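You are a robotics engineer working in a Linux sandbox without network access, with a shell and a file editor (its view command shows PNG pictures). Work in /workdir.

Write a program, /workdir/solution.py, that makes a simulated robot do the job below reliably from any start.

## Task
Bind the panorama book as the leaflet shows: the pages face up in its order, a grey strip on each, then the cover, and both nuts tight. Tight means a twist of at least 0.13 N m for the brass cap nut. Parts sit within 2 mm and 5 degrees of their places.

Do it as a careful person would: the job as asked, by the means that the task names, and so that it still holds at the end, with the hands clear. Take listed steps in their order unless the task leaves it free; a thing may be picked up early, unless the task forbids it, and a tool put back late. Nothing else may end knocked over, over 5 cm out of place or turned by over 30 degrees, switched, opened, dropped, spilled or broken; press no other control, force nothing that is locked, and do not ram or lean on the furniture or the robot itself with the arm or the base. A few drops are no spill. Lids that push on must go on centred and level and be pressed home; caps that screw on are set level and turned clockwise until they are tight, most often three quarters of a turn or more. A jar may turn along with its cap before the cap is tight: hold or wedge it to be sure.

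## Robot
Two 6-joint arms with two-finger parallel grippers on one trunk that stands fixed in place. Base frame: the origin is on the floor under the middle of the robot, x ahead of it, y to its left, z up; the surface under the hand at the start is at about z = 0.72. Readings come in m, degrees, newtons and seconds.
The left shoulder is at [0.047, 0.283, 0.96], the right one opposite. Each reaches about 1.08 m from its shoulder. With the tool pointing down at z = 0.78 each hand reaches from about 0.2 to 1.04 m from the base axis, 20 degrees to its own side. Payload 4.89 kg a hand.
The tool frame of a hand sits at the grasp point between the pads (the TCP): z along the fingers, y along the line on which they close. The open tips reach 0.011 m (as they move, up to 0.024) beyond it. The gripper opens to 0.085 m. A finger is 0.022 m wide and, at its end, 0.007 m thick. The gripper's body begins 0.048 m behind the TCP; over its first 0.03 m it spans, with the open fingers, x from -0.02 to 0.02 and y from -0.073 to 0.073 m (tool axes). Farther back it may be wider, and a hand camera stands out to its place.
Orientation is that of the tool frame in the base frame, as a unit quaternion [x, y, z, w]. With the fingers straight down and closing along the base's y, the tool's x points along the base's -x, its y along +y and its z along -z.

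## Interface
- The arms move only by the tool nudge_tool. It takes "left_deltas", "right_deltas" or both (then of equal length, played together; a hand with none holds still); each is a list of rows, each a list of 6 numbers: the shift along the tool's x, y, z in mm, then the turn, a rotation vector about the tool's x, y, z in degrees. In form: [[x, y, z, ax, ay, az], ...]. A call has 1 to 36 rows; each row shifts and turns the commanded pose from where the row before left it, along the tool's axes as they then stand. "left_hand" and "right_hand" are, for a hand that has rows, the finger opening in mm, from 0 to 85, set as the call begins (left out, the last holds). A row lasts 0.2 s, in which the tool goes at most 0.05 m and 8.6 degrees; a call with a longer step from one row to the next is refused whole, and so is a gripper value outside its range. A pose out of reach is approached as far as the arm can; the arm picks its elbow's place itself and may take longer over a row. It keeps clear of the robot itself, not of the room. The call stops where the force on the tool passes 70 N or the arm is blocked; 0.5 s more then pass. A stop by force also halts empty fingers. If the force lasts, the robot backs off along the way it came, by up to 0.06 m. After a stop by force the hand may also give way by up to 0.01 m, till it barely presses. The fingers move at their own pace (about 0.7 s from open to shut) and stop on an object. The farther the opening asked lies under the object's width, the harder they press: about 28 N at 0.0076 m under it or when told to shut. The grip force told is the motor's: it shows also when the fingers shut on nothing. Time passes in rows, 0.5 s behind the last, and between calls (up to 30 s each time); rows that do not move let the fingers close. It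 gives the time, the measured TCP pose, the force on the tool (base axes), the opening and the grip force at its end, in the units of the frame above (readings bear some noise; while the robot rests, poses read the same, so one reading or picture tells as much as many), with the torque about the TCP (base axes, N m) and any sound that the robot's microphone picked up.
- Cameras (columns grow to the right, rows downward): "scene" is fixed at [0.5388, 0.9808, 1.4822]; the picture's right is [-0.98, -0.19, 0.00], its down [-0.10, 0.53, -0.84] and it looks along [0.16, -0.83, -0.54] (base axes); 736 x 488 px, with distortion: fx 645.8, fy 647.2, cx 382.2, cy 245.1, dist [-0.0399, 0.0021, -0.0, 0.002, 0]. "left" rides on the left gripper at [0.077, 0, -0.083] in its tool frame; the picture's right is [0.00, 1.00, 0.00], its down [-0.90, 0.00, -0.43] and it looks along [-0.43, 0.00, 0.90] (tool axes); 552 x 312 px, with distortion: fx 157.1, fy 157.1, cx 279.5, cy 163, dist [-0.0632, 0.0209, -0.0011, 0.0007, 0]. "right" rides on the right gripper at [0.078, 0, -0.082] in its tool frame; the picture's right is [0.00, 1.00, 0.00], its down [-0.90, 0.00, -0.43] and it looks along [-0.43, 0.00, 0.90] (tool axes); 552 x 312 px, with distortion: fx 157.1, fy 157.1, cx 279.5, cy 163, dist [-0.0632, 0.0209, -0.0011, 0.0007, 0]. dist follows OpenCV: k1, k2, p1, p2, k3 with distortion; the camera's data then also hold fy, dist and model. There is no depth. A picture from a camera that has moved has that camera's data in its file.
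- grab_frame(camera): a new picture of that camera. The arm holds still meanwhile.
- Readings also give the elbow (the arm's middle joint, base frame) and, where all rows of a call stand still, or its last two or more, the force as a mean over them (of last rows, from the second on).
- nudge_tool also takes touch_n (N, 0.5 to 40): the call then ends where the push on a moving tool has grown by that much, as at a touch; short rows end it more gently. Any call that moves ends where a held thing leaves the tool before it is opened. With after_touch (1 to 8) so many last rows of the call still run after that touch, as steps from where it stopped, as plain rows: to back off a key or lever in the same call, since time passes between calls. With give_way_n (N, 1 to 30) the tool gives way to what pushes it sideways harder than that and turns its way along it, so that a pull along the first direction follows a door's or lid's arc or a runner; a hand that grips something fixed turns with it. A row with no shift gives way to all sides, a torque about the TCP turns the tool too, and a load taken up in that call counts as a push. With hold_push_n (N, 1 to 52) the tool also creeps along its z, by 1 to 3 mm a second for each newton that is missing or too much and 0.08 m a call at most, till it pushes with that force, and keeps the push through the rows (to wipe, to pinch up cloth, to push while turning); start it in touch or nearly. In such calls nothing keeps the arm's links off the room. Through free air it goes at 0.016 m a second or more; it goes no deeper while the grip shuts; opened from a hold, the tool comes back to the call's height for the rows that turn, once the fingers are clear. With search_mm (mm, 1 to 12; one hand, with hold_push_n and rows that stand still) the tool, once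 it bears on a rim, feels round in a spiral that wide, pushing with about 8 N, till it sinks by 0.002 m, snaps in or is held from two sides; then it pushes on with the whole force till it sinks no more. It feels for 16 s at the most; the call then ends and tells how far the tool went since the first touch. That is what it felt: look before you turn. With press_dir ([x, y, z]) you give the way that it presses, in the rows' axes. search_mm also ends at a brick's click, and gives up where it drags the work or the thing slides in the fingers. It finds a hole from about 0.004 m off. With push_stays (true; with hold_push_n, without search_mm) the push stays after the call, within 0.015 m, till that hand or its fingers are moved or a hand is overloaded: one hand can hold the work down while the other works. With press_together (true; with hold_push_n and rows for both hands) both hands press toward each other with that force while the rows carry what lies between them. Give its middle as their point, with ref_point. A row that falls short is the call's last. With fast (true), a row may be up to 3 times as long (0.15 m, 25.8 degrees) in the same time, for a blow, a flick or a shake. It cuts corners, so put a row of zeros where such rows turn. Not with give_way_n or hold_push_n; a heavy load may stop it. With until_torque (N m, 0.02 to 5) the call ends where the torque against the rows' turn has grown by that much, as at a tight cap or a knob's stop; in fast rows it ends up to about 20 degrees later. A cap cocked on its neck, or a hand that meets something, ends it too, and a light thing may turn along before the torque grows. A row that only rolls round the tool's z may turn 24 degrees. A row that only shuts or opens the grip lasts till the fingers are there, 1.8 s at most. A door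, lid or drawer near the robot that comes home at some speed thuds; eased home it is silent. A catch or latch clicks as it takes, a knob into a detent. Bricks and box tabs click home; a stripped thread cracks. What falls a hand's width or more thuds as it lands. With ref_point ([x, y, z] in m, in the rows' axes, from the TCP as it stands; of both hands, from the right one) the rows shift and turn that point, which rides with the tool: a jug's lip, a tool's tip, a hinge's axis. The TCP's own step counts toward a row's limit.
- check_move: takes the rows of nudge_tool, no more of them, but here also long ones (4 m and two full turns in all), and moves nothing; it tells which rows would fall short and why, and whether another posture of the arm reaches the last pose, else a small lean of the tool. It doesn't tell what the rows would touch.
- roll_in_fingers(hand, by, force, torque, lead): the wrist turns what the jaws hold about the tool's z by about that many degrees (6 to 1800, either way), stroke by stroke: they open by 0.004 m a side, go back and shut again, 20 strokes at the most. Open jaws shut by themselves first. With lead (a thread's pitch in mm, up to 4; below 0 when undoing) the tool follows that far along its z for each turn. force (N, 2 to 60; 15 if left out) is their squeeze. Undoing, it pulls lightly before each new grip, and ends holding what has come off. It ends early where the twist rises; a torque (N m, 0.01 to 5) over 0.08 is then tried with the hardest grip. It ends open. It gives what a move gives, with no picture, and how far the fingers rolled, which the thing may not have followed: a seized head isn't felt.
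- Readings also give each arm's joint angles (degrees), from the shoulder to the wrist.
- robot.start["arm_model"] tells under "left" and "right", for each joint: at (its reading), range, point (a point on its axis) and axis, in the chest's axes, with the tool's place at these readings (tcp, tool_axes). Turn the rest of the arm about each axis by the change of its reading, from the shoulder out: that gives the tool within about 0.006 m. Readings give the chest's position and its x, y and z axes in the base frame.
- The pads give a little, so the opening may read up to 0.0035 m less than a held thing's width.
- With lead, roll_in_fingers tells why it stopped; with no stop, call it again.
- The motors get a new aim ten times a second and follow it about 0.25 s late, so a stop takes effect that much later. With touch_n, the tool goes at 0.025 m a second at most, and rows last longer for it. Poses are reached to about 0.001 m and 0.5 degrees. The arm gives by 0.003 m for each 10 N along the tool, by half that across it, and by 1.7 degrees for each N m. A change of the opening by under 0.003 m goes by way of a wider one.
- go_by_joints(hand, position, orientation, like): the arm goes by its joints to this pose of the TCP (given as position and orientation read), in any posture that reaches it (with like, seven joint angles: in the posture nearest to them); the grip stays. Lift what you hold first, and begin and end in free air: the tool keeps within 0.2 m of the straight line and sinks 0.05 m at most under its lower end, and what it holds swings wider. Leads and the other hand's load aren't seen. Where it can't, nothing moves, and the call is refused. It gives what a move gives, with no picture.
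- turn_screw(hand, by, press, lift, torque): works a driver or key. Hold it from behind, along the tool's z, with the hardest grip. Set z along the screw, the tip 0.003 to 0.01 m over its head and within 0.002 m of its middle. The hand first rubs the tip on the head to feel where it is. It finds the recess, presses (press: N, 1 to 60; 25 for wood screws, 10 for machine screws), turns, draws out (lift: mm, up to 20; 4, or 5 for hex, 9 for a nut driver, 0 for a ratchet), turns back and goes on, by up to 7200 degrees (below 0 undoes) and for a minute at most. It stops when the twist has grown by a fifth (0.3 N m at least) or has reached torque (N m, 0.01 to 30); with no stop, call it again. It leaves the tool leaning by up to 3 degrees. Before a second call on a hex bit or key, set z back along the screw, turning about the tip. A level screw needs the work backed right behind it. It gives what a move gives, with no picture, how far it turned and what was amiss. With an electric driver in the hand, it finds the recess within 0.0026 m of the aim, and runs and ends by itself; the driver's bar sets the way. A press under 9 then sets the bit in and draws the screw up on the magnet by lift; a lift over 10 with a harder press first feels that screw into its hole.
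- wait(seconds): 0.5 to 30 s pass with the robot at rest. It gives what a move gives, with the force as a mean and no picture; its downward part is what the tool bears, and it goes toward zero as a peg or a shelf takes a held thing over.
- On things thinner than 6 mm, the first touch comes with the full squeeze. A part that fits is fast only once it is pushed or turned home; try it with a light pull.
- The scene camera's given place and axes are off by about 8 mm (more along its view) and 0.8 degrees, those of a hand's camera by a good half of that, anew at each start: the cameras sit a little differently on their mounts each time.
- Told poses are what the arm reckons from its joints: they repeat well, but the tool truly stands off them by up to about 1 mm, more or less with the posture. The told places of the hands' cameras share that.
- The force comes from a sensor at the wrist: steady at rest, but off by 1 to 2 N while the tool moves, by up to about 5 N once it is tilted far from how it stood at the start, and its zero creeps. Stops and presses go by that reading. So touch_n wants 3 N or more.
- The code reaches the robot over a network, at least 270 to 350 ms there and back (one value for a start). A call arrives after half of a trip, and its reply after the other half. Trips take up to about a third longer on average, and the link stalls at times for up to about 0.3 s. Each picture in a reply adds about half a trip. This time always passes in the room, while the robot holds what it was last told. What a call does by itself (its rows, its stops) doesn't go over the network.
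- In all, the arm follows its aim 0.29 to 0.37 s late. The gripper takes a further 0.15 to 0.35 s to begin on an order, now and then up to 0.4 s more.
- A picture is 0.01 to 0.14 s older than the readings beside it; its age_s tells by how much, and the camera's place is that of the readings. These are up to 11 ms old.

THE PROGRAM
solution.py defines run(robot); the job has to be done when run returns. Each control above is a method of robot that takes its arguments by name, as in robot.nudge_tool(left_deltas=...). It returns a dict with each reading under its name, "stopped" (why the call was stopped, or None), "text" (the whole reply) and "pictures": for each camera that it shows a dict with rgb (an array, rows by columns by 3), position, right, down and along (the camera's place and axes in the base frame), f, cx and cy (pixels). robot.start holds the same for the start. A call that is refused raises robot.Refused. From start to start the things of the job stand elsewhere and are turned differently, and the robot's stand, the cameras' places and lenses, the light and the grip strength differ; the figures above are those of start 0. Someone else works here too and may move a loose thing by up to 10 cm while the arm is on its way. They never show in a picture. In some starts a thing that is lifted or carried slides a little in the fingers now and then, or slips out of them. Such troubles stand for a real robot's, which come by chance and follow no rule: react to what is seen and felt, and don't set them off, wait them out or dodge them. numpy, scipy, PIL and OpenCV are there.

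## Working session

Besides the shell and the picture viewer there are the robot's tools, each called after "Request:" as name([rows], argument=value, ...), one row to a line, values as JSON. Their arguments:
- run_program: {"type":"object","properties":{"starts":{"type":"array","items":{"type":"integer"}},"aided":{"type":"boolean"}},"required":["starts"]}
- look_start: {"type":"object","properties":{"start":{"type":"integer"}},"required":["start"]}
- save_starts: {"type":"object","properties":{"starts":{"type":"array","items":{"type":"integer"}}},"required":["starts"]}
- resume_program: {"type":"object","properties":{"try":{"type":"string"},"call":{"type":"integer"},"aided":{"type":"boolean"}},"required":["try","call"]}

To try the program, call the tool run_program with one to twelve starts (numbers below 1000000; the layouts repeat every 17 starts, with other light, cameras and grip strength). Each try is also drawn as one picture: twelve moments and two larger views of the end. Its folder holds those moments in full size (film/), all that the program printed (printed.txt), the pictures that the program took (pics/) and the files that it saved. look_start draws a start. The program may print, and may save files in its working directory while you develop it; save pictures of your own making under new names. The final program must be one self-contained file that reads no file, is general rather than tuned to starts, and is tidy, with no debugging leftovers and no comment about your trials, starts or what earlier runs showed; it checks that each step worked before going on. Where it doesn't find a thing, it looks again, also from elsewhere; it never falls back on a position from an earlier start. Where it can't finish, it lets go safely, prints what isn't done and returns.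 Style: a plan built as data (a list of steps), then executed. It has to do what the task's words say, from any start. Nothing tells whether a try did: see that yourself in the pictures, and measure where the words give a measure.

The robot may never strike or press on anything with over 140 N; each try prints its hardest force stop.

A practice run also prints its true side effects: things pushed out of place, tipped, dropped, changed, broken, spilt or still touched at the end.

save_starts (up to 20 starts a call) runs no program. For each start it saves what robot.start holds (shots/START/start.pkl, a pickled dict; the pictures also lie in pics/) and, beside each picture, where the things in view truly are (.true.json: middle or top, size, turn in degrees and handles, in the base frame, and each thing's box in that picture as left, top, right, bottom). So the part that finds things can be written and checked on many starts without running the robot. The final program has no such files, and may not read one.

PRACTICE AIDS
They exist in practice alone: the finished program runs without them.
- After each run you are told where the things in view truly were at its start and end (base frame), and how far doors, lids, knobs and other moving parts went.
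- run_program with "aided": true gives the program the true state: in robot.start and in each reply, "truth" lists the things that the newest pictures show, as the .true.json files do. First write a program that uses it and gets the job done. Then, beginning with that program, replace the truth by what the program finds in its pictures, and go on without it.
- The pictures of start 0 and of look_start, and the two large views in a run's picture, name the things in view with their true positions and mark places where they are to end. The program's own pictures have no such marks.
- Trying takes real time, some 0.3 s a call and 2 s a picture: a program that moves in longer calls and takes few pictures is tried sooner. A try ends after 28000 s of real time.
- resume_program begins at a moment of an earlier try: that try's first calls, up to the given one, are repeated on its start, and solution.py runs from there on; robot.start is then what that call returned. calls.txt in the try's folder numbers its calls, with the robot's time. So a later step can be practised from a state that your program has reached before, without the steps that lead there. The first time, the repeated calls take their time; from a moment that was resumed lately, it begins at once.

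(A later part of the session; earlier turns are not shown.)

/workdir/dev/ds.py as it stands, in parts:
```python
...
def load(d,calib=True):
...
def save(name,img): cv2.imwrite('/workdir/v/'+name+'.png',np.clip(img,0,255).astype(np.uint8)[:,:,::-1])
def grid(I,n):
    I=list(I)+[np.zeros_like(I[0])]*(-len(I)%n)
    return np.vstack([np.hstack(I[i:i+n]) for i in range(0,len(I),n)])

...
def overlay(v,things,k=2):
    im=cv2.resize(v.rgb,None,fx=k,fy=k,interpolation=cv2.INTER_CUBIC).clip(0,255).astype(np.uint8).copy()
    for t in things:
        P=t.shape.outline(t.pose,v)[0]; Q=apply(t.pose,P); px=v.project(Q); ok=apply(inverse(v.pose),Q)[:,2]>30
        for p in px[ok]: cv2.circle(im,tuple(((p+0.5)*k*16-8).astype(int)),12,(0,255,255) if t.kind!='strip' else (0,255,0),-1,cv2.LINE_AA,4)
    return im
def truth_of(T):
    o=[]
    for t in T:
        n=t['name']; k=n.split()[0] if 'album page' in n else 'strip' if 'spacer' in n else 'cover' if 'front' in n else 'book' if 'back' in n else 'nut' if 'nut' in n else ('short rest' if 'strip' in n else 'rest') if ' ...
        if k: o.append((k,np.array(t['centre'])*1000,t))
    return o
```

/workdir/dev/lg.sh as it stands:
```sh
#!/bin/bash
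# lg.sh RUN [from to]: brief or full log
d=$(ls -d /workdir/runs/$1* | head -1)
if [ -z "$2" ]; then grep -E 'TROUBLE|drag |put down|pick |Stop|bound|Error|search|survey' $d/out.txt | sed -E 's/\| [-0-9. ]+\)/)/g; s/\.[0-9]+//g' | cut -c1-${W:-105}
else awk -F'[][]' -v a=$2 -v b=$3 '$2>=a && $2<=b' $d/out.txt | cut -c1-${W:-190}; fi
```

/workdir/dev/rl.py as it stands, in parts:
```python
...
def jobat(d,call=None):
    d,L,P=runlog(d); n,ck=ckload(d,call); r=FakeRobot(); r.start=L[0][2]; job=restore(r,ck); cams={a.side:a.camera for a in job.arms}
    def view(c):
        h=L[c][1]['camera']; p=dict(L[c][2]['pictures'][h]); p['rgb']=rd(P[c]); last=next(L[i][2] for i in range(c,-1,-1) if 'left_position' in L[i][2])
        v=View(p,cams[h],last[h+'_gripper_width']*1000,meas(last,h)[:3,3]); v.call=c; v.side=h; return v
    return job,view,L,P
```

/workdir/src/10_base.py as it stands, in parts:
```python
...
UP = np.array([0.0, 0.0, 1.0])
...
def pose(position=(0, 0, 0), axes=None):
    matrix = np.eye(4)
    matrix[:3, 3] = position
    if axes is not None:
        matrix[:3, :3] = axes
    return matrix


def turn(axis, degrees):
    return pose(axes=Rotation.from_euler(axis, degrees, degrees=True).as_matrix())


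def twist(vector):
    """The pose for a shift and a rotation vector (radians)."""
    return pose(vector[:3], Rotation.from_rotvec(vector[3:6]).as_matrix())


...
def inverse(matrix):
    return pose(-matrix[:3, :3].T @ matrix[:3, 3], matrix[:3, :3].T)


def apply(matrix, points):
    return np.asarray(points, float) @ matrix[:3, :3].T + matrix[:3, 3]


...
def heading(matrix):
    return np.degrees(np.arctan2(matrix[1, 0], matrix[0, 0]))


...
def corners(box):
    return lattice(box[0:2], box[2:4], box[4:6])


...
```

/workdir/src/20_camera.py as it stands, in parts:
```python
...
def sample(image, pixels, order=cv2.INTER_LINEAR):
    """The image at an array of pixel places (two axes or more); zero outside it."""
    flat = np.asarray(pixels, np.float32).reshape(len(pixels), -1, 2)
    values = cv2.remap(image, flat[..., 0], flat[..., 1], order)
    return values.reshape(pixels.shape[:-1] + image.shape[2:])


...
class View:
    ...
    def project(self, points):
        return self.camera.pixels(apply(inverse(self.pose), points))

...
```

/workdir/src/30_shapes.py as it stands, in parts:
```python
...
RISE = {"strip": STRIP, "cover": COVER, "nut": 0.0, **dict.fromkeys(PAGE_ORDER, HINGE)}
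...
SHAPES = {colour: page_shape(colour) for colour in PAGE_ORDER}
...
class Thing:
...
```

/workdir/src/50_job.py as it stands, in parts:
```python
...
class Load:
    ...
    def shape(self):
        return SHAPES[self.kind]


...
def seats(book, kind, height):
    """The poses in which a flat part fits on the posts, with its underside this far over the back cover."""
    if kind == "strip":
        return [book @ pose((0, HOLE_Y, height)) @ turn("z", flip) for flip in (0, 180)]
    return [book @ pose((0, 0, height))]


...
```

View /workdir/v/a.png

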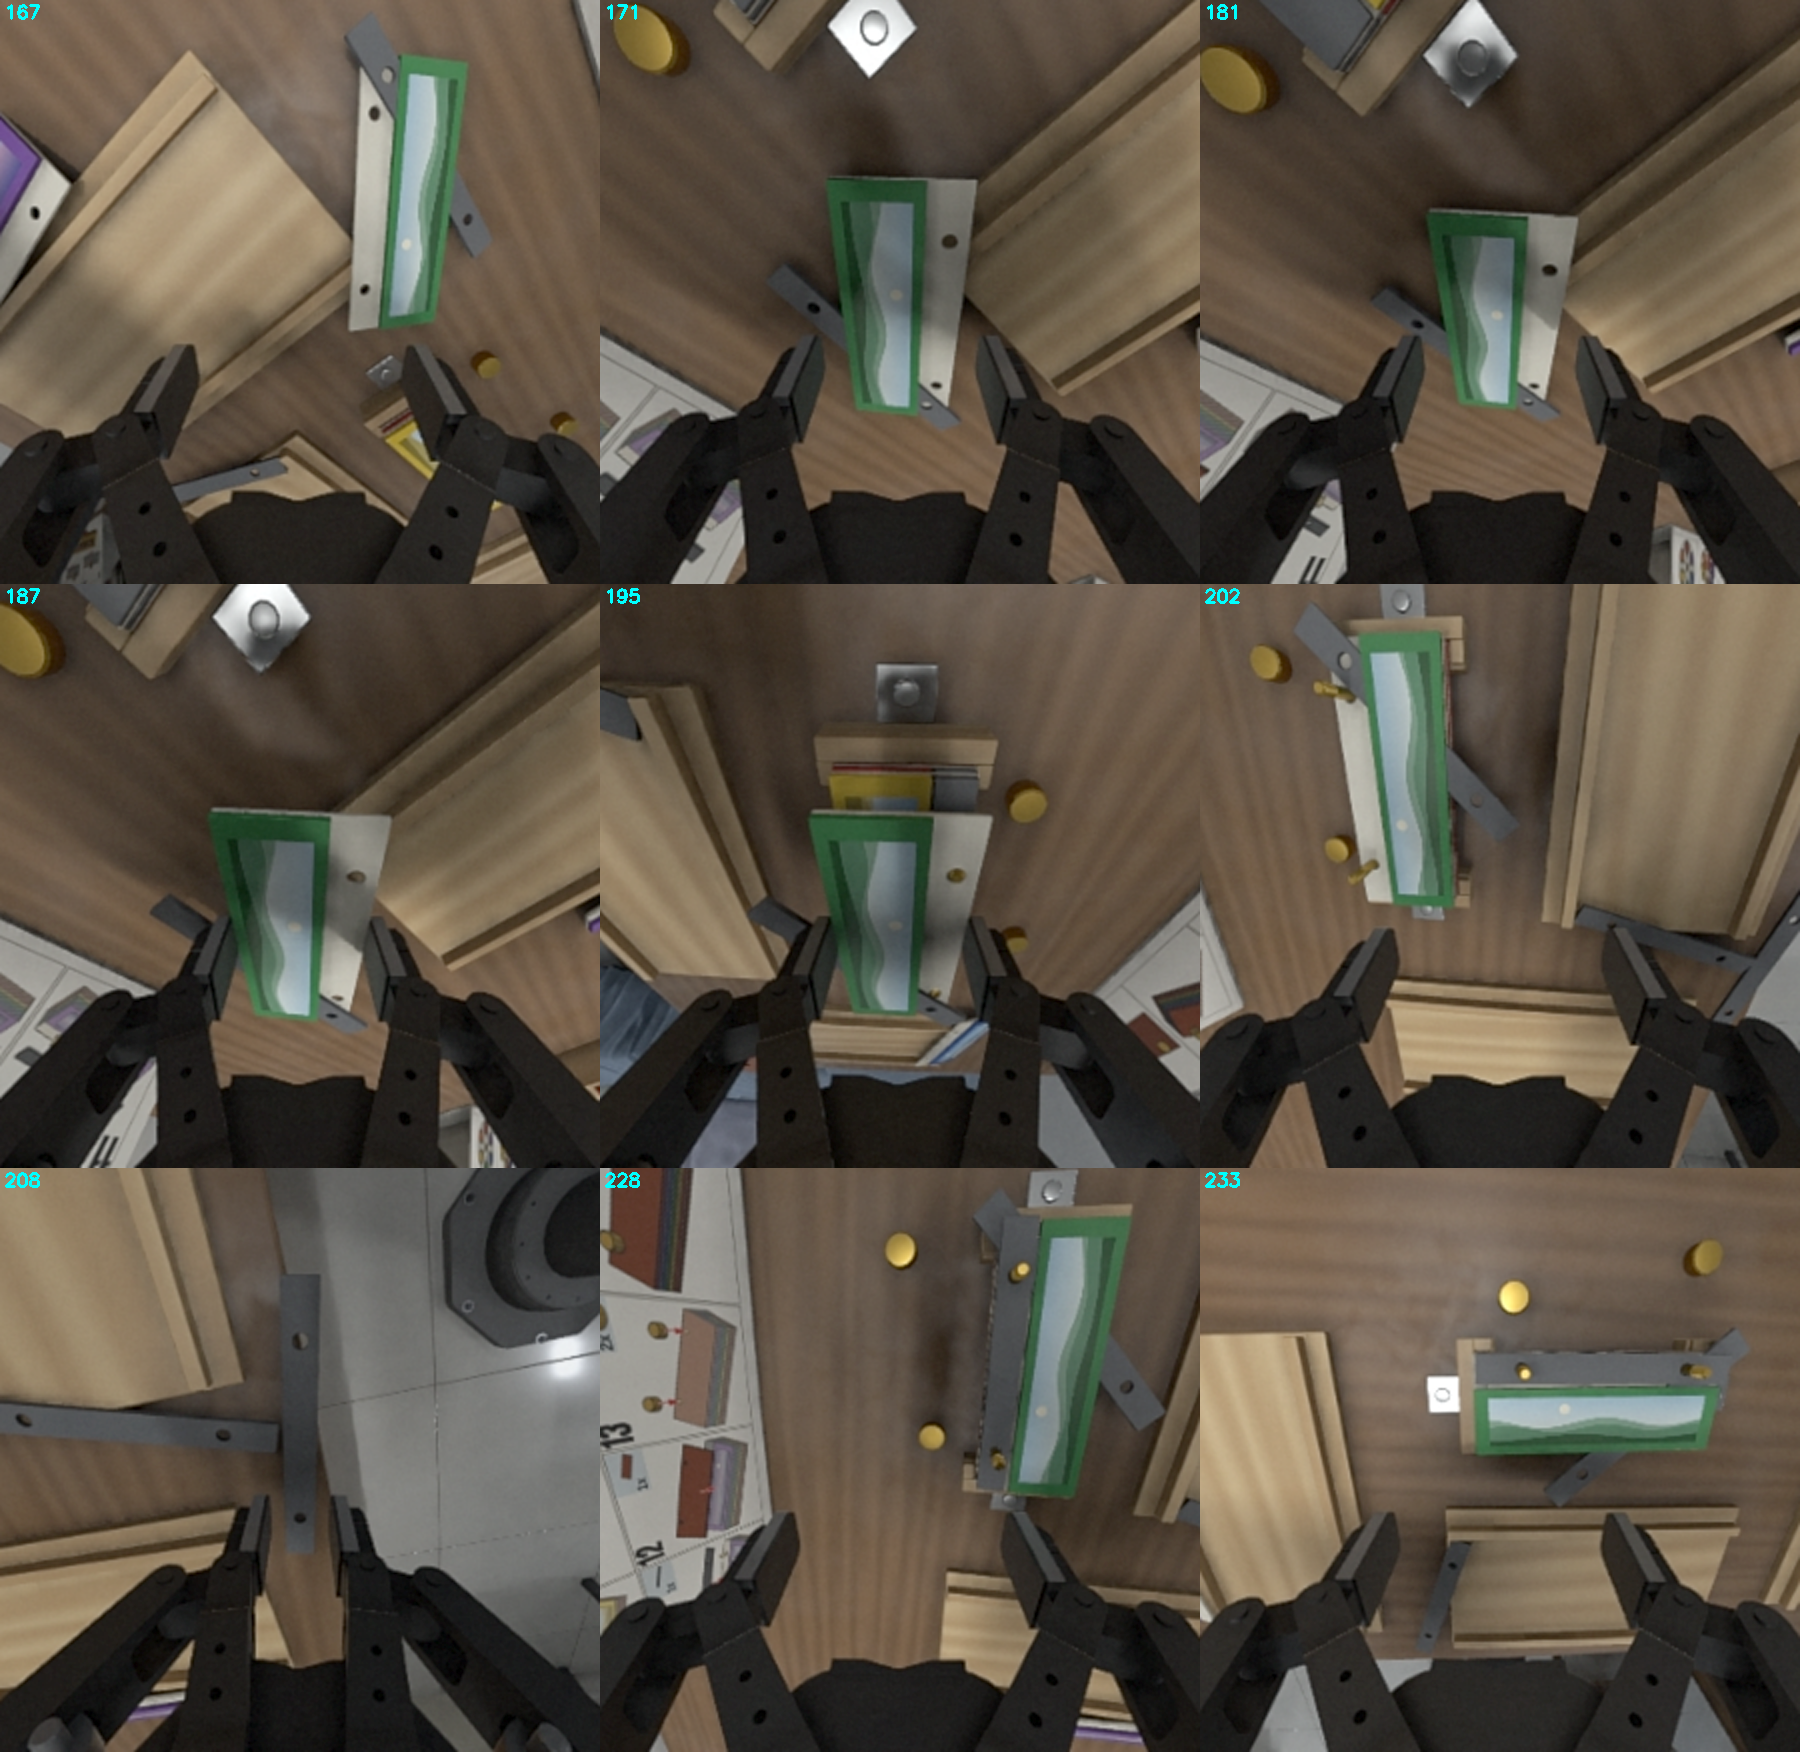

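```bash
cd /workdir; ls shots | tr '\n' ' '; ls shots/0 shots/0/pics | head -20; python3 -c "
import json,glob
f=sorted(glob.glob('/workdir/shots/0/pics/*scene*.true.json'))[0]
d=json.load(open(f)); print(json.dumps(d)[:1500])"; cat dev/ds.py dev/t12.py
```

```text
0 1 10 11 12 13 14 15 16 2 3 4 5 6 7 8 9 shots/0:
pics
start.pkl

shots/0/pics:
000_left.json
000_left.png
000_left.true.json
000_right.json
000_right.png
000_right.true.json
000_scene.json
000_scene.png
000_scene.true.json
{"time_s": 0.0, "things": [{"name": "red album page", "centre": [0.666, -0.019, 0.74], "size": [0.14, 0.056, 0.006], "yaw": 8.0, "tilt": 0, "foot_top_z": [0.737, 0.742], "box": [386, 260, 460, 282]}, {"name": "spacer strip", "centre": [0.666, 0.055, 0.728], "size": [0.14, 0.016, 0.004], "yaw": -18.0, "tilt": 12, "foot_top_z": [0.72, 0.736], "box": [382, 283, 454, 317]}, {"name": "yellow album page", "centre": [0.768, -0.318, 0.74], "size": [0.14, 0.056, 0.006], "yaw": -91.0, "tilt": 0, "foot_top_z": [0.737, 0.742], "box": [388, 177, 416, 208]}, {"name": "spacer strip", "centre": [0.94, 0.146, 0.729], "size": [0.14, 0.016, 0.004], "yaw": -92.0, "tilt": 13, "foot_top_z": [0.72, 0.738], "box": [236, 289, 275, 335]}, {"name": "green album page", "centre": [0.912, 0.135, 0.734], "size": [0.14, 0.056, 0.006], "yaw": 49.0, "tilt": 13, "foot_top_z": [0.72, 0.747], "box": [231, 284, 314, 331]}, {"name": "spacer strip", "centre": [0.679, -0.068, 0.739], "size": [0.14, 0.016, 0.004], "yaw": -1.0, "tilt": 0, "foot_top_z": [0.737, 0.74], "box": [385, 249, 456, 262]}, {"name": "blue album page", "centre": [0.903, -0.306, 0.733], "size": [0.14, 0.056, 0.006], "yaw": 75.0, "tilt": 20, "foot_top_z": [0.72, 0.746], "box": [315, 176, 365, 207]}, {"name": "spacer strip", "centre": [0.589, 0.082, 0.722], "size":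 [0.14, 0.016, 0.004], "yaw": 78.0, "tilt": 0, "foot_top_z": [0.72, 0.723], "box": [440, 293, 474, 343]}, {"name": "purple album page", "centre": [0.724, 0.275, 0.732], "size": [0.14, 0.05
import pickle,glob,os,time,sys,numpy as np
for _f in sorted(glob.glob('/workdir/src/*.py')): exec(compile(open(_f).read(),_f,'exec'))
np.set_printoptions(precision=2,suppress=True,linewidth=190)
def rundir(s): return sorted(glob.glob('/workdir/runs/00[678]_start%d'%(s+17)))[0]
def meas(r,h): return pose(np.array(r[h+'_position'])*1000,Rotation.from_quat(r[h+'_orientation']).as_matrix())
def rd(p): return cv2.imread(p)[:,:,::-1].copy()
def load(d,calib=True):
    if isinstance(d,int): d=rundir(d)
    L=pickle.load(open(d+'/rec.pkl','rb')); s=L[0][2]; cams={}; V={'left':[],'right':[]}; last=s; T={}
    for h in V: s['pictures'][h]['rgb']=rd(d+'/pics/000_%s.png'%h); cams[h]=Camera(s['pictures'][h],meas(s,h))
    fs=sorted(f for f in glob.glob(d+'/pics/*.png') if not os.path.basename(f).startswith('000_')); i=0
    for n,(name,k,r,tag) in enumerate(L):
        for t in r.get('truth') or []: T[(t['name'],tuple(t['centre']))]=t
        if name=='grab_frame':
            h=k['camera']; p=r['pictures'][h]; p['rgb']=rd(fs[i]); assert h in fs[i]; i+=1
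            v=View(p,cams[h],last[h+'_gripper_width']*1000,meas(last,h)[:3,3]); v.tag=tag; v.call=n; v.side=h; v.last=last; V[h].append(v)
        elif 'left_position' in r: last=r
    c='/workdir/dev/cache/cal_'+os.path.basename(d)+'.pkl'
    if calib:
        if os.path.exists(c):
            for h,(a,b) in pickle.load(open(c,'rb')).items(): cams[h].fix,cams[h].told=a,b
            for h in V:
                for v in V[h]: v.clear=cams[h].clear_of_gripper(v.opening)
                if V[h]: cams[h].tone=table_tone([v for v in V[h] if v.tag=='survey'])
        else:
            for h in V:
                if V[h]: cams[h].calibrate([v for v in V[h] if v.tag=='survey'])
            pickle.dump({h:(cams[h].fix,cams[h].told) for h in V},open(c,'wb'))
    return V,cams,list(T.values()),s
def save(name,img): cv2.imwrite('/workdir/v/'+name+'.png',np.clip(img,0,255).astype(np.uint8)[:,:,::-1])
def grid(I,n):
    I=list(I)+[np.zeros_like(I[0])]*(-len(I)%n)
    return np.vstack([np.hstack(I[i:i+n]) for i in range(0,len(I),n)])

PAL=np.array([(120,70,40),(230,190,130),(255,255,255),(110,130,150),(255,110,140),(255,0,0),(255,255,0),(0,200,0),(0,80,255),(160,0,255)],float)
def paint(v): return np.einsum('khw,kc->hwc',v.layers.reshape(-1,312,552)[:len(PAL)]/255,PAL)*(0.4+0.6*v.clear[...,None])

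def overlay(v,things,k=2):
    im=cv2.resize(v.rgb,None,fx=k,fy=k,interpolation=cv2.INTER_CUBIC).clip(0,255).astype(np.uint8).copy()
    for t in things:
        P=t.shape.outline(t.pose,v)[0]; Q=apply(t.pose,P); px=v.project(Q); ok=apply(inverse(v.pose),Q)[:,2]>30
        for p in px[ok]: cv2.circle(im,tuple(((p+0.5)*k*16-8).astype(int)),12,(0,255,255) if t.kind!='strip' else (0,255,0),-1,cv2.LINE_AA,4)
    return im
def truth_of(T):
    o=[]
    for t in T:
        n=t['name']; k=n.split()[0] if 'album page' in n else 'strip' if 'spacer' in n else 'cover' if 'front' in n else 'book' if 'back' in n else 'nut' if 'nut' in n else ('short rest' if 'strip' in n else 'rest') if 'rest' in n else 'leaflet' if 'leaflet' in n else None
        if k: o.append((k,np.array(t['centre'])*1000,t))
    return o
from ds import *
def compare(s,things,T,tol=4):
    tr=truth_of(T); used=set(); msg=[]
    for k,c,t in tr:
        if k=='leaflet': c=apply(pose(c)@turn('z',t['yaw']),(0,-96,-133))
        cand=[x for x in things if x.kind.split()[-1]==k.split()[-1] and id(x) not in used]
        ctr=lambda x:x.centre if k not in HIDING else x.pose[:3,3]+(0,0,17*(k=='book'))
        x=min(cand,key=lambda x:np.linalg.norm(ctr(x)-c),default=None)
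        if x is None or np.linalg.norm(ctr(x)-c)>50: msg.append('MISS %s %s'%(k,c[:2])); continue
        used.add(id(x)); e=ctr(x)-c; dy=wrap(heading(x.pose)-t['yaw']); tl=min(t['tilt'],180-t['tilt'])
        if x.shape.half_turn: dy=wrap(2*dy)/2
        if k=='nut': dy=0
        if k=='leaflet': e=e*(0.4,0.2,0)
        if np.linalg.norm(e)>tol or abs(dy)>4 or abs(slope(x.pose)-tl)>9 or x.kind!=k: msg.append('%s%s e%s dy%.0f t%d/%.0f s%.2f'%(x.kind,c[:2],e.round(),dy,tl,slope(x.pose),x.score))
    msg+=['EXTRA %s %s %.2f'%(x.kind,x.centre.round(),x.score) for x in things if id(x) not in used]
    return msg
if __name__=='__main__':
  OUT={}
  for s in map(int,sys.argv[1:]) if sys.argv[1:] else range(17):
    V,cams,T,_=load(s); sv=[v for h in V for v in V[h] if v.tag=='survey']; t0=time.time()
    sc=Scene(sv); t1=time.time(); sc.update(sv)
    print(s,'%.1f %.1f'%(t1-t0,time.time()-t1),'; '.join(compare(s,sc.things+list(sc.fixed.values()),T)))
    pickle.dump(([(t.kind,t.pose,t.score) for t in sc.things+list(sc.fixed.values())],None),open('cache/scene%d.pkl'%s,'wb'))
```

```bash
cd /workdir/dev; cat > t23.py <<'E'
from ds import *
import json
def poses(k,c,t):
    sh=SHAPES[k]; L,W,H=np.ptp(sh.corners,axis=0); span=(t['foot_top_z'][1]-t['foot_top_z'][0])*1000; tl=np.radians(t['tilt'])
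    out=[]
    a=np.radians(np.arange(0,90.1,0.5)); e=np.abs(np.sin(tl)*(L*np.cos(a)+W*np.sin(a))+H*np.cos(tl)-span)
    for ai in a[e<max(e.min()+0.3,1.0)][[0,-1]]:
        for sx in (1,-1):
            for sy in (1,-1):
                d=np.array([sx*np.cos(ai),sy*np.sin(ai),0]); R=twist(np.r_[0,0,0,np.cross(d,UP)*tl])
                R=turn('z',t['yaw']-heading(R))@R
                out.append(pose(c)@R@pose((0,0,-H/2)))
    return out
for s in range(17):
    V,cams,T,_=load(s,False); tr=[x for x in truth_of(T) if x[0] in RISE and x[0]!='nut']
    seen=[];tr2=[]
    for x in tr:
        if not any(np.linalg.norm(x[1]-y)<3 for y in seen): seen.append(x[1]); tr2.append(x)
    S=pickle.load(open('cache/scene%d.pkl'%s,'rb'))[0]
    def found(k,c):
        m=[(p,sc) for kk,p,sc in S if kk==k and np.linalg.norm(Thing(k,p).centre-c)<8]
        return m[0] if m else None
    for a,b in itertools.combinations(tr2,2):
        if a[0]!='strip': a,b=b,a
        A,B=[Thing(x[0],pose(x[1])@turn('z',x[2]['yaw'])) for x in (a,b)]
        pts=apply(inverse(B.pose)@A.pose,A.shape.face); ins=np.all(np.abs(pts[:,:2])<B.shape.corners[:,:2].max(0)-1,1)
        if ins.sum()<2: continue
        fa,fb=found(*a[:2]),found(*b[:2]); r=[]
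        for pa in ([fa[0]] if fa else poses(*a)):
            for pb in ([fb[0]] if fb else poses(*b)):
                z=apply(inverse(pb)@pa,A.shape.sole)[ins,2]; r.append((round(z.min()),round(z.max())))
        print(s,a[0],a[1].round(),a[2]['tilt'],'%.2f'%fa[1] if fa else 'MISS','|',b[0],b[1].round(),b[2]['tilt'],'share %.2f'%ins.mean(),sorted(set(r)))
E
python3 t23.py | sed 's/np.float64//g'
```

```text
0 strip [940. 146. 729.] 13 MISS | green [912. 135. 734.] 13 share 0.52 [(-9, 6), (-8, 5), (-7, 5), (-6, 5), (-2, 5), (1, 2), (1, 3)]
1 strip [825. -98. 738.] 14 0.70 | yellow [ 708. -128.  733.] 8 share 0.09 [(0, 2)]
2 strip [685. -84. 739.] 0 MISS | yellow [ 677. -109.  742.] 4 share 0.51 [(-5, -4)]
3 strip [700. 122. 731.] 8 0.49 | green [662. 146. 740.] 0 share 0.38 [(-16, -8)]
7 strip [ 713. -121.  730.] 16 0.44 | yellow [717. -84. 740.] 15 share 0.20 [(-4, -3)]
8 strip [667. 149. 735.] 16 MISS | red [707. 144. 742.] 16 share 0.70 [(-17, 5), (-16, 5), (-14, 1), (-13, 1), (-7, 1), (-4, -3), (-3, -3)]
8 strip [711. -96. 739.] 0 MISS | purple [698. -70. 742.] 2 share 0.53 [(-4, -3)]
9 strip [ 871. -326.  730.] 0 0.34 | yellow [ 870. -364.  740.] 0 share 0.44 [(-11, -10)]
10 strip [ 752. -237.  741.] 10 0.58 | blue [ 797. -278.  738.] 9 share 0.28 [(-4, -3)]
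11 strip [935. 134. 722.] 0 0.63 | red [944. 204. 725.] 2 share 0.14 [(-4, -4)]
11 strip [704. -81. 739.] 0 0.56 | green [728. -23. 739.] 1 share 0.37 [(1, 1)]
13 strip [640.  24. 737.] 6 MISS | red [680. -16. 742.] 6 share 0.29 [(-10, -9), (-10, -8), (-9, -9), (-4, 4), (-3, 5)]
13 strip [631. -62. 738.] 7 MISS | red [680. -16. 742.] 6 share 0.53 [(-10, -3), (-9, -4), (-5, 6), (-5, 7), (-5, 8)]
13 strip [920.   4. 728.] 5 0.59 | green [872.  93. 737.] 5 share 0.14 [(0, 0)]
14 strip [628. 190. 738.] 8 0.67 | red [736. 235. 734.] 8 share 0.16 [(-2, -2)]
15 strip [924. -32. 723.] 1 0.57 | green [934.  63. 723.] 1 share 0.31 [(0, 0)]
16 strip [ 670. -167.  738.] 7 MISS | yellow [ 677. -159.  741.] 7 share 0.69 [(-15, 12), (-14, 11), (-5, -3), (-4, -4)]
```

```bash
cd /workdir/dev; cat > t24.py <<'E'
from ds import *
C=[(1,770,-110),(7,713,-105),(8,690,146),(10,770,-255),(11,940,160),(11,715,-55),(13,660,-20),(13,895,50),(14,680,210),(15,930,10),(16,673,-163),(3,680,135)]
I=[]
for s,x,y in C:
    V,cams,T,_=load(s); vs=[v for h in V for v in V[h]]
    g=np.dstack([*np.meshgrid(np.arange(x+120,x-120,-0.55),np.arange(y+120,y-120,-0.55),indexing='ij')]); g=np.dstack([g,np.full(g.shape[:2],738.)])
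    def q(v):
        c=sample(v.clear,v.project(g[100:-100:20,100:-100:20])).mean(); return c**3/np.linalg.norm(v.pose[:3,3]-(x,y,738))
    v=max(vs,key=q); im=sample(v.rgb,v.project(g),cv2.INTER_CUBIC).clip(0,255); im=(255*(im/255.)**0.75).astype(np.uint8).copy(); cv2.putText(im,str(s),(4,22),0,0.8,(0,255,255),2); I.append(im)
save('a',grid(I,4))
E
python3 t24.py
```

```text
(no output)
```

View /workdir/v/a.png

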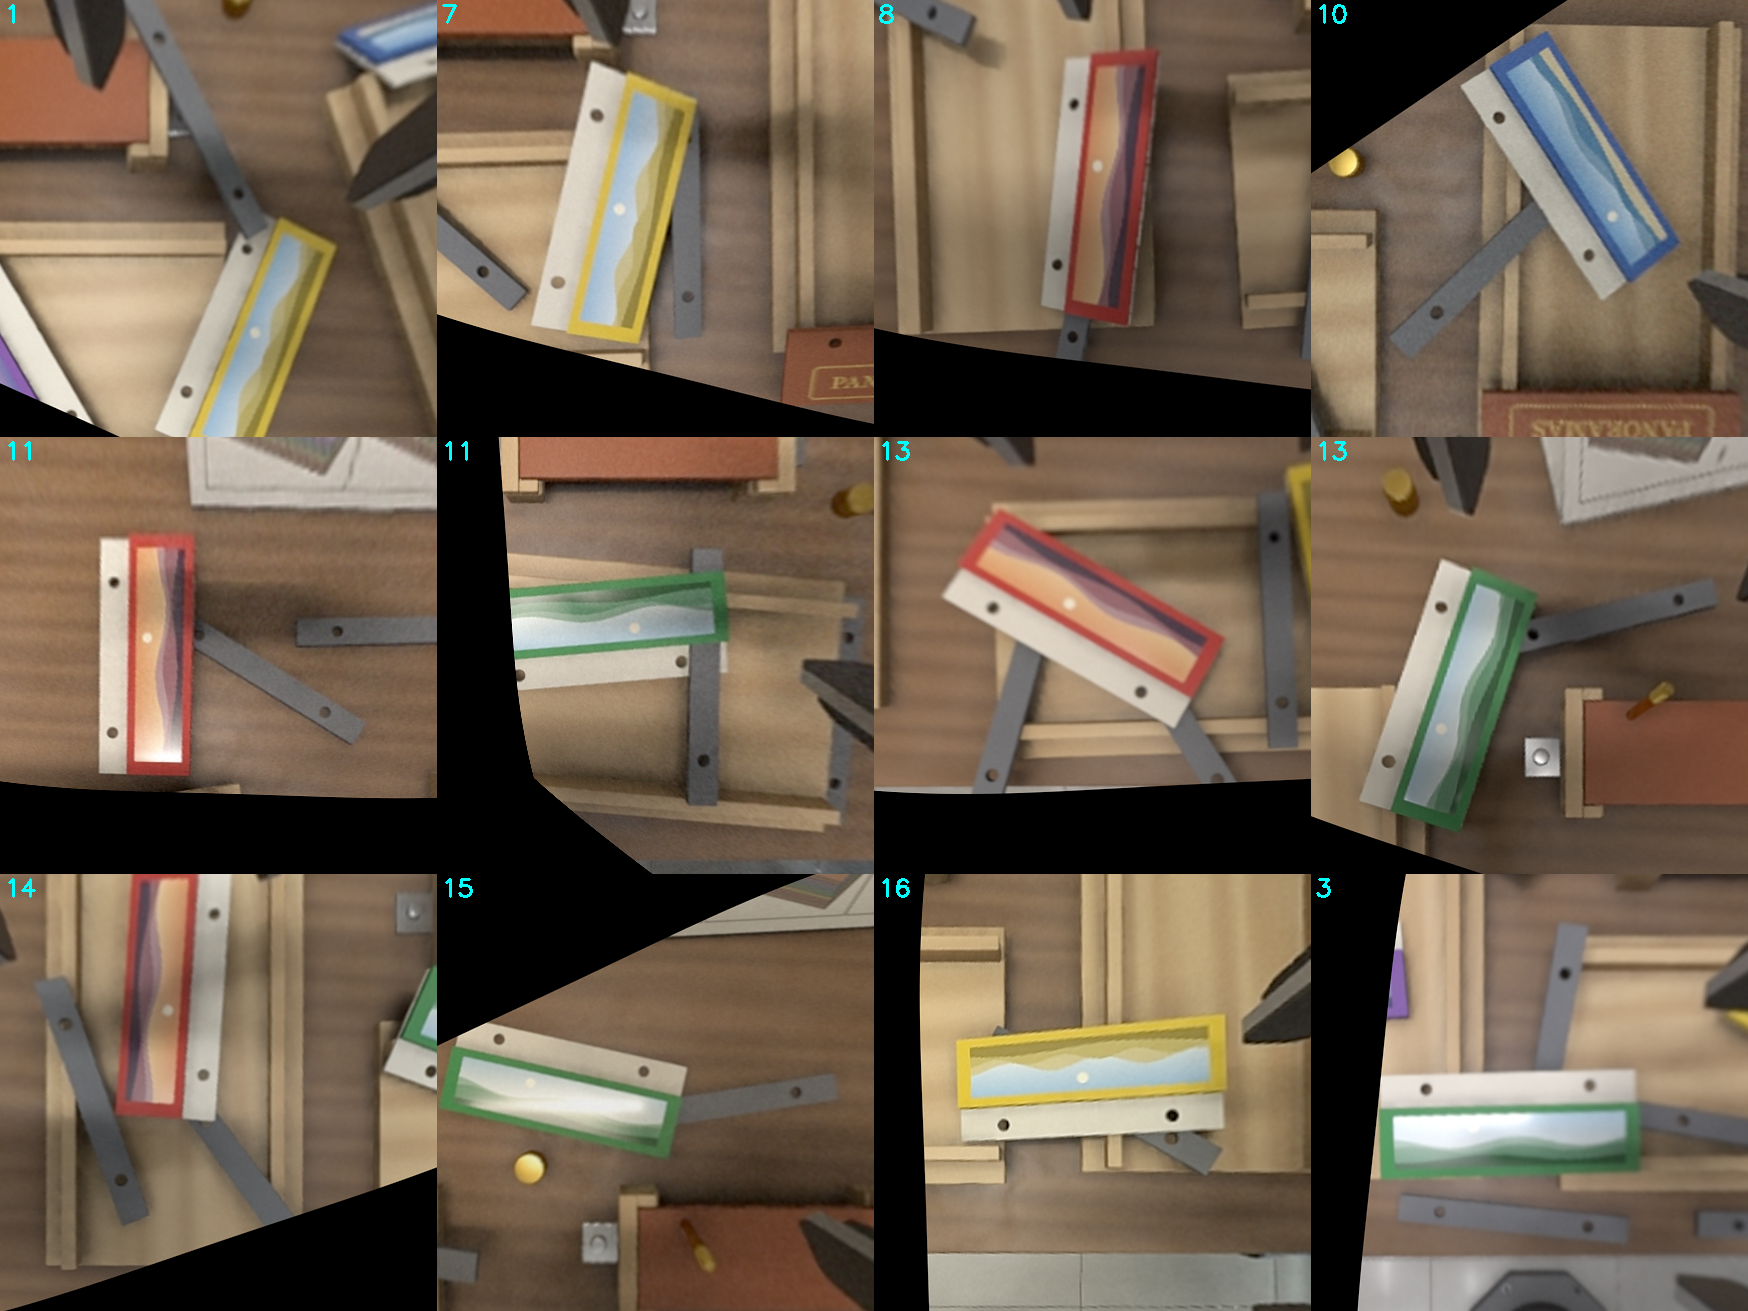

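```bash
cd /workdir; cat dev/t20.py; sed -n 175,250p src/20_camera.py; W=150 dev/lg.sh 019_start37 | head -30
```

```text
from rl import *
import re
for run in sys.argv[1:]:
    d,L,P=runlog(run); txt=open(d+'/out.txt').read().split('\n')
    for i,l in enumerate(txt):
        if 'seated' in l:
            c=int(l[1:l.index(']')]); j=next((x for x in txt[i:] if ' inspect ' in x),None)
            if not j: continue
            kind=j.split()[3]; job,view,_,_=jobat(run,c); vs=[view(n) for n in sorted(P) if n>c][:2]; h=vs[0].side
            best=None
            for seat in seats(job.books[h],kind,job.scene.level)[:1]:
                t=measure(Thing(kind,seat),vs,0.5); e=np.abs(apply(t.pose,hole_places(kind))-apply(seat,hole_places(kind))).max(0)
                low=Thing(kind,seat); prev='' 
                print(run,c,h[0],kind,job.scene.level,'seat %.2f fit %.2f'%(rate(low,vs)[1],t.score),e.round(1),'tilt %.0f'%slope(t.pose))
    print('tz',np.mean([l[2][h+'_ft_torque'][2] for l in L if 'left_ft_torque' in l[2] for h in('left','right')]).round(3),np.std([l[2][h+'_ft_torque'][2] for l in L if 'left_ft_torque' in l[2] for h in('left','right')]).round(3))

def log_colours(rgb):
    red, green, blue = np.moveaxis(np.log(rgb + 4), -1, 0)
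    return np.stack([red - green, blue - green, (red + green + blue) / 3], -1)


def table_tone(views):
    """The colour that most of the table under the views has."""
    tones = []
    for view in views:
        pixels = view.project(lattice(*(np.arange(-150, 151, 10) + c for c in view.pose[:2, 3]), [TABLE]))[None]
        tones.append(log_colours(sample(view.rgb, pixels)[sample(view.clear, pixels) > 0.99]))
    tones = np.vstack(tones)
    tones = tones[(np.abs(tones[:, 0] - 0.28) < 0.18) & (np.abs(tones[:, 1] + 0.28) < 0.22)]
    if len(tones) < 100:
        raise Trouble("the table is not in view")
    tone = np.median(tones, 0)
    for _ in range(3):
        tone = np.median(tones[(tones[:, 2] < tone[2] + 0.2) & (tones[:, 2] > tone[2] - 0.4)
                               & (tones[:, 0] + tones[:, 1] > tone[0] + tone[1] - 0.06)], 0)
    return tone


class View:
    """One picture of a hand camera."""

    def __init__(self, picture, camera, opening, reading):
        self.camera, self.opening, self.reading = camera, opening, reading
        self.told = told_pose(picture)
        self.rgb = picture["rgb"].astype(np.float32)
        self.clear = camera.clear_of_gripper(opening)

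    @property
    def pose(self):
        return self.told @ self.camera.fix

    @property
    def tool(self):
        return self.pose @ inverse(self.camera.mount)

    def project(self, points):
        return self.camera.pixels(apply(inverse(self.pose), points))

    def shows(self, place, box):
        """Which pixels look into a box that is given in the frame `place`."""
        frame = inverse(place) @ self.pose
        near, far = 0.0, np.inf
        for axis in range(3):
            pace = np.float32(self.camera.rays @ frame[axis, :3] + 1e-9)
            first, second = ((bound - frame[axis, 3]) / pace for bound in box[2 * axis:2 * axis + 2])
            near, far = np.maximum(near, np.minimum(first, second)), np.minimum(far, np.maximum(first, second))
        return near < far

    def without(self, pixels):
        """The same view, with these pixels left out of account."""
        view = copy.copy(self)
        view.layers, view.clear = self.layers, self.clear * ~pixels
        return view

    @cached_property
    def layers(self):
        """For each LAYER, one under the other, how surely each pixel has that colour (0 to 255)."""
        tones = log_colours(cv2.GaussianBlur(self.rgb, (0, 0), 0.6)) - np.float32(self.camera.tone)
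        chroma, brightness = tones[..., :2], tones[..., 2]
        odds = {}
        for colour, (dull, vivid, spread, level) in COLOURS.items():
            line, offset = np.float32(np.subtract(vivid, dull)), chroma - np.float32(dull)
            offset -= np.clip(offset @ line / (line @ line), 0, 1)[..., None] * line
            misfit = (offset ** 2).sum(2) / spread ** 2 + np.maximum((brightness - level) / 0.3, (level - brightness) / 0.55) ** 2
            odds[colour] = (1 + misfit / 8) ** -4
        total = sum(odds.values()) + 1e-3 + 0.05 * (brightness < -1)
        return np.vstack([(255 * sum(odds[colour] for colour in blend) / total).astype(np.uint8) for blend in BLENDS.values()])

    def colour_at(self, pixels, layer):
        rows = np.clip(pixels[..., 1], 0, len(self.rgb) - 1) + len(self.rgb) * layer
        return sample(self.layers, np.stack([pixels[..., 0], rows], -1)) / 255
[0] == step survey
[34] survey [('cov', 825, -332, 1), ('red', 866, 179, 1), ('gre', 662, 147, 0), ('pur', 745, 275, 1), ('blu', 916, -85, 0), ('yel', 713, -50, 0), ('st
[56] pick red left (866 179 735 ) 0 cost 0 w 56/66 False (5 -0 18 )
[83] pick strip left (605 142 720 ) 0 cost 0 w 16/26 True (-0 0 24 )
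[116] pick yellow right (712 -50 732 ) 0 cost 0 w 56/66 True (20 1 17 )
[147] pick strip right (599 -40 720 ) 0 cost 0 w 16/22 True (0 -0 24 )
[155] TROUBLE the fingers missed the strip part
[160] pick strip right (599 -40 720 ) 0 cost 1 w 16/22 True (-15 -0 24 )
[168] TROUBLE the fingers missed the strip part
[173] pick strip right (599 -40 720 ) 0 cost 1 w 16/22 True (15 -0 24 )
[181] TROUBLE the fingers missed the strip part
[186] pick strip right (599 -40 720 ) 0 cost 1 w 16/22 True (-30 -0 24 )
[217] pick green left (662 146 736 ) 0 cost 0 w 56/66 False (-0 -0 18 )
[246] pick strip left (701 122 729 ) 0 cost 0 w 16/26 True (0 -0 24 )
[281] pick blue right (915 -84 720 ) 0 cost 1 w 38/48 True (20 -9 24 )
[323] pick strip left (656 3 732 ) 0 cost 2 w 16/26 True (-38 0 26 )
[354] pick purple left (745 275 735 ) 0 cost 0 w 56/66 False (10 -0 18 )
[409] survey [('cov', 825, -332, 1), ('str', 627, -166, 0), ('nut', 815, -103, 0), ('nut', 898, 43, 0), ('res', 756, 235, 0), ('sho', 698, -1, 0), ('r
[414] pick strip right (628 -166 728 ) 0 cost 3 w 16/22 True (33 -2 24 )
[442] TROUBLE the strip part does not lie flat on the posts
[443] pick strip right (857 -1 766 ) 0 cost 0 w 16/26 True (1 -0 25 )
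[452] TROUBLE the fingers missed the strip part
[457] pick strip right (858 -1 764 ) 0 cost 17 w 16/19 True (-70 -4 25 )
[467] TROUBLE the fingers missed the strip part
[472] pick strip right (857 -1 764 ) 0 cost 5 w 16/26 True (35 -0 26 )
[480] TROUBLE the fingers missed the strip part
[486] pick strip left (859 1 765 ) 0 cost 2 w 16/26 True (20 -0 26 )
[493] TROUBLE the fingers missed the strip part
[532] survey [('cov', 825, -332, 1), ('str', 858, -1, 0), ('nut', 815, -103, 0), ('nut', 897, 38, 0), ('sho', 698, -1, 0), ('res', 754, -236, 0), ('re
[532] TROUBLE found no strip part that can be taken
```

```bash
cd /workdir; W=170 dev/lg.sh 019_start37 414 443 | grep -v home; python3 dev/rl.py truth 019_start37 437;  cat > dev/t25.py <<'E'
from rl import *
job,view,L,P=jobat('019_start37',420)
cs=[c for c in sorted(P) if 431<c<443]; print(cs)
I=[]
for c in cs[:4]:
    v=view(c); seat=seats(job.books[v.side],'strip',job.scene.level)[0]
    I.append(overlay(v,[Thing('strip',seat)],3)[0:750,450:1250])
save('a',grid(I,2))
E
cd dev; python3 t25.py
```

```text
[414] inspect r strip [ 627. -166.  730.] -> [([627.0, -165.6, 729.4], 37, 0.69)]
[414]   moves [('str', -165, 'r', 'g', 1.5), ('str', -165, 'l', 'g', 2.9)]
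[414] pick strip right (628.0 -166.0 728.0 | -30.9 -22.9 59.5) 0.69 cost 3.1 w 16/22 True (33.3 -2.0 24.8 | 5.0 8.0 0.3)
[416]   last look (0.3 -1.2 0.0 | 0.0 0.0 -0.2) 1.00 0.76
[418]   feel False (-1.4 0.1 2.3 | 0.0 0.0 -0.1) growth 0.3
[420]   grip 16.0 16.7 (-1.0 0.2 -0.2 | 0.0 0.0 -0.1) [-0.4  0.1 -0.3]
[422]     held (1.2 -0.0 -0.8 | 0.4 0.1 0.1) (1.1 0.0 -0.9 | 1.2 0.1 0.1) met 37 37 0.79
[424]     held (1.1 -0.0 -0.4 | 0.2 -0.1 0.2) (0.9 0.0 -1.1 | -2.5 -0.8 0.3) met 22 23 0.78
[426]     held (1.2 -0.1 -0.5 | 0.2 -0.1 0.1) (1.8 0.4 -5.0 | -2.4 -3.5 -0.2) met 18 18 0.77
[428]     held (1.2 -0.0 -0.6 | 0.0 -0.0 0.2) (1.0 0.2 -2.4 | -1.7 -1.8 0.1) met 21 19 0.78
[430]     held (1.1 -0.2 -0.4 | 0.2 -0.3 0.1) (0.0 0.0 -1.3 | -0.4 -2.5 0.1) met 21 22 0.78
[430]   down False [[0.2, 0.1, -8.1], [0.6, 0.1, -7.5]] [-0.5  0.7  0.9]
[431]   seated False 11.8 (-0.3 1.1 -11.9 | -0.2 -0.5 0.3) [-0.2  0.4  0.8]
[437]   seat [1.8 1.  4.4] 0.72
[437]   seat [ 1.8 90.8  4.4] 0.72
[442]   seat [1.9 0.4 6. ] 0.58
[442]   seat [ 1.9 90.3  6. ] 0.58
[442] TROUBLE the strip part does not lie flat on the posts
[443]   moves [('str', -1, 'r', 'g', -0.2), ('str', -1, 'l', 'g', 1.2)]
[443] pick strip right (857.7 -1.1 766.9 | 8.3 4.5 89.1) 0.58 cost 0.3 w 16/26 True (1.7 -0.0 25.3 | -12.6 -0.0 179.6)
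437 [('red', 840, 0, 744, -90, 0), ('strip', 860, 0, 761, 90, 0), ('yello', 841, 0, 749, -90, 0), ('strip', 860, 0, 756, -90, 0), ('green', 841, 0, 755, -90, 0), ('strip', 860, -1, 750, 90, 0), ('blue', 840, 0, 760, -90, 0), ('strip', 860, 0, 745, -90, 0), ('purpl', 840, -1, 766, -90, 0), ('strip', 860, 0, 767, 90, 0), ('cover', 827, -331, 734, -96, 9), ('nut', 816, -101, 726, 12, 0), ('nut', 899, 40, 726, -138, 0), ('book', 840, 0, 757, -90, 0)]
[435, 437, 440, 442]
```

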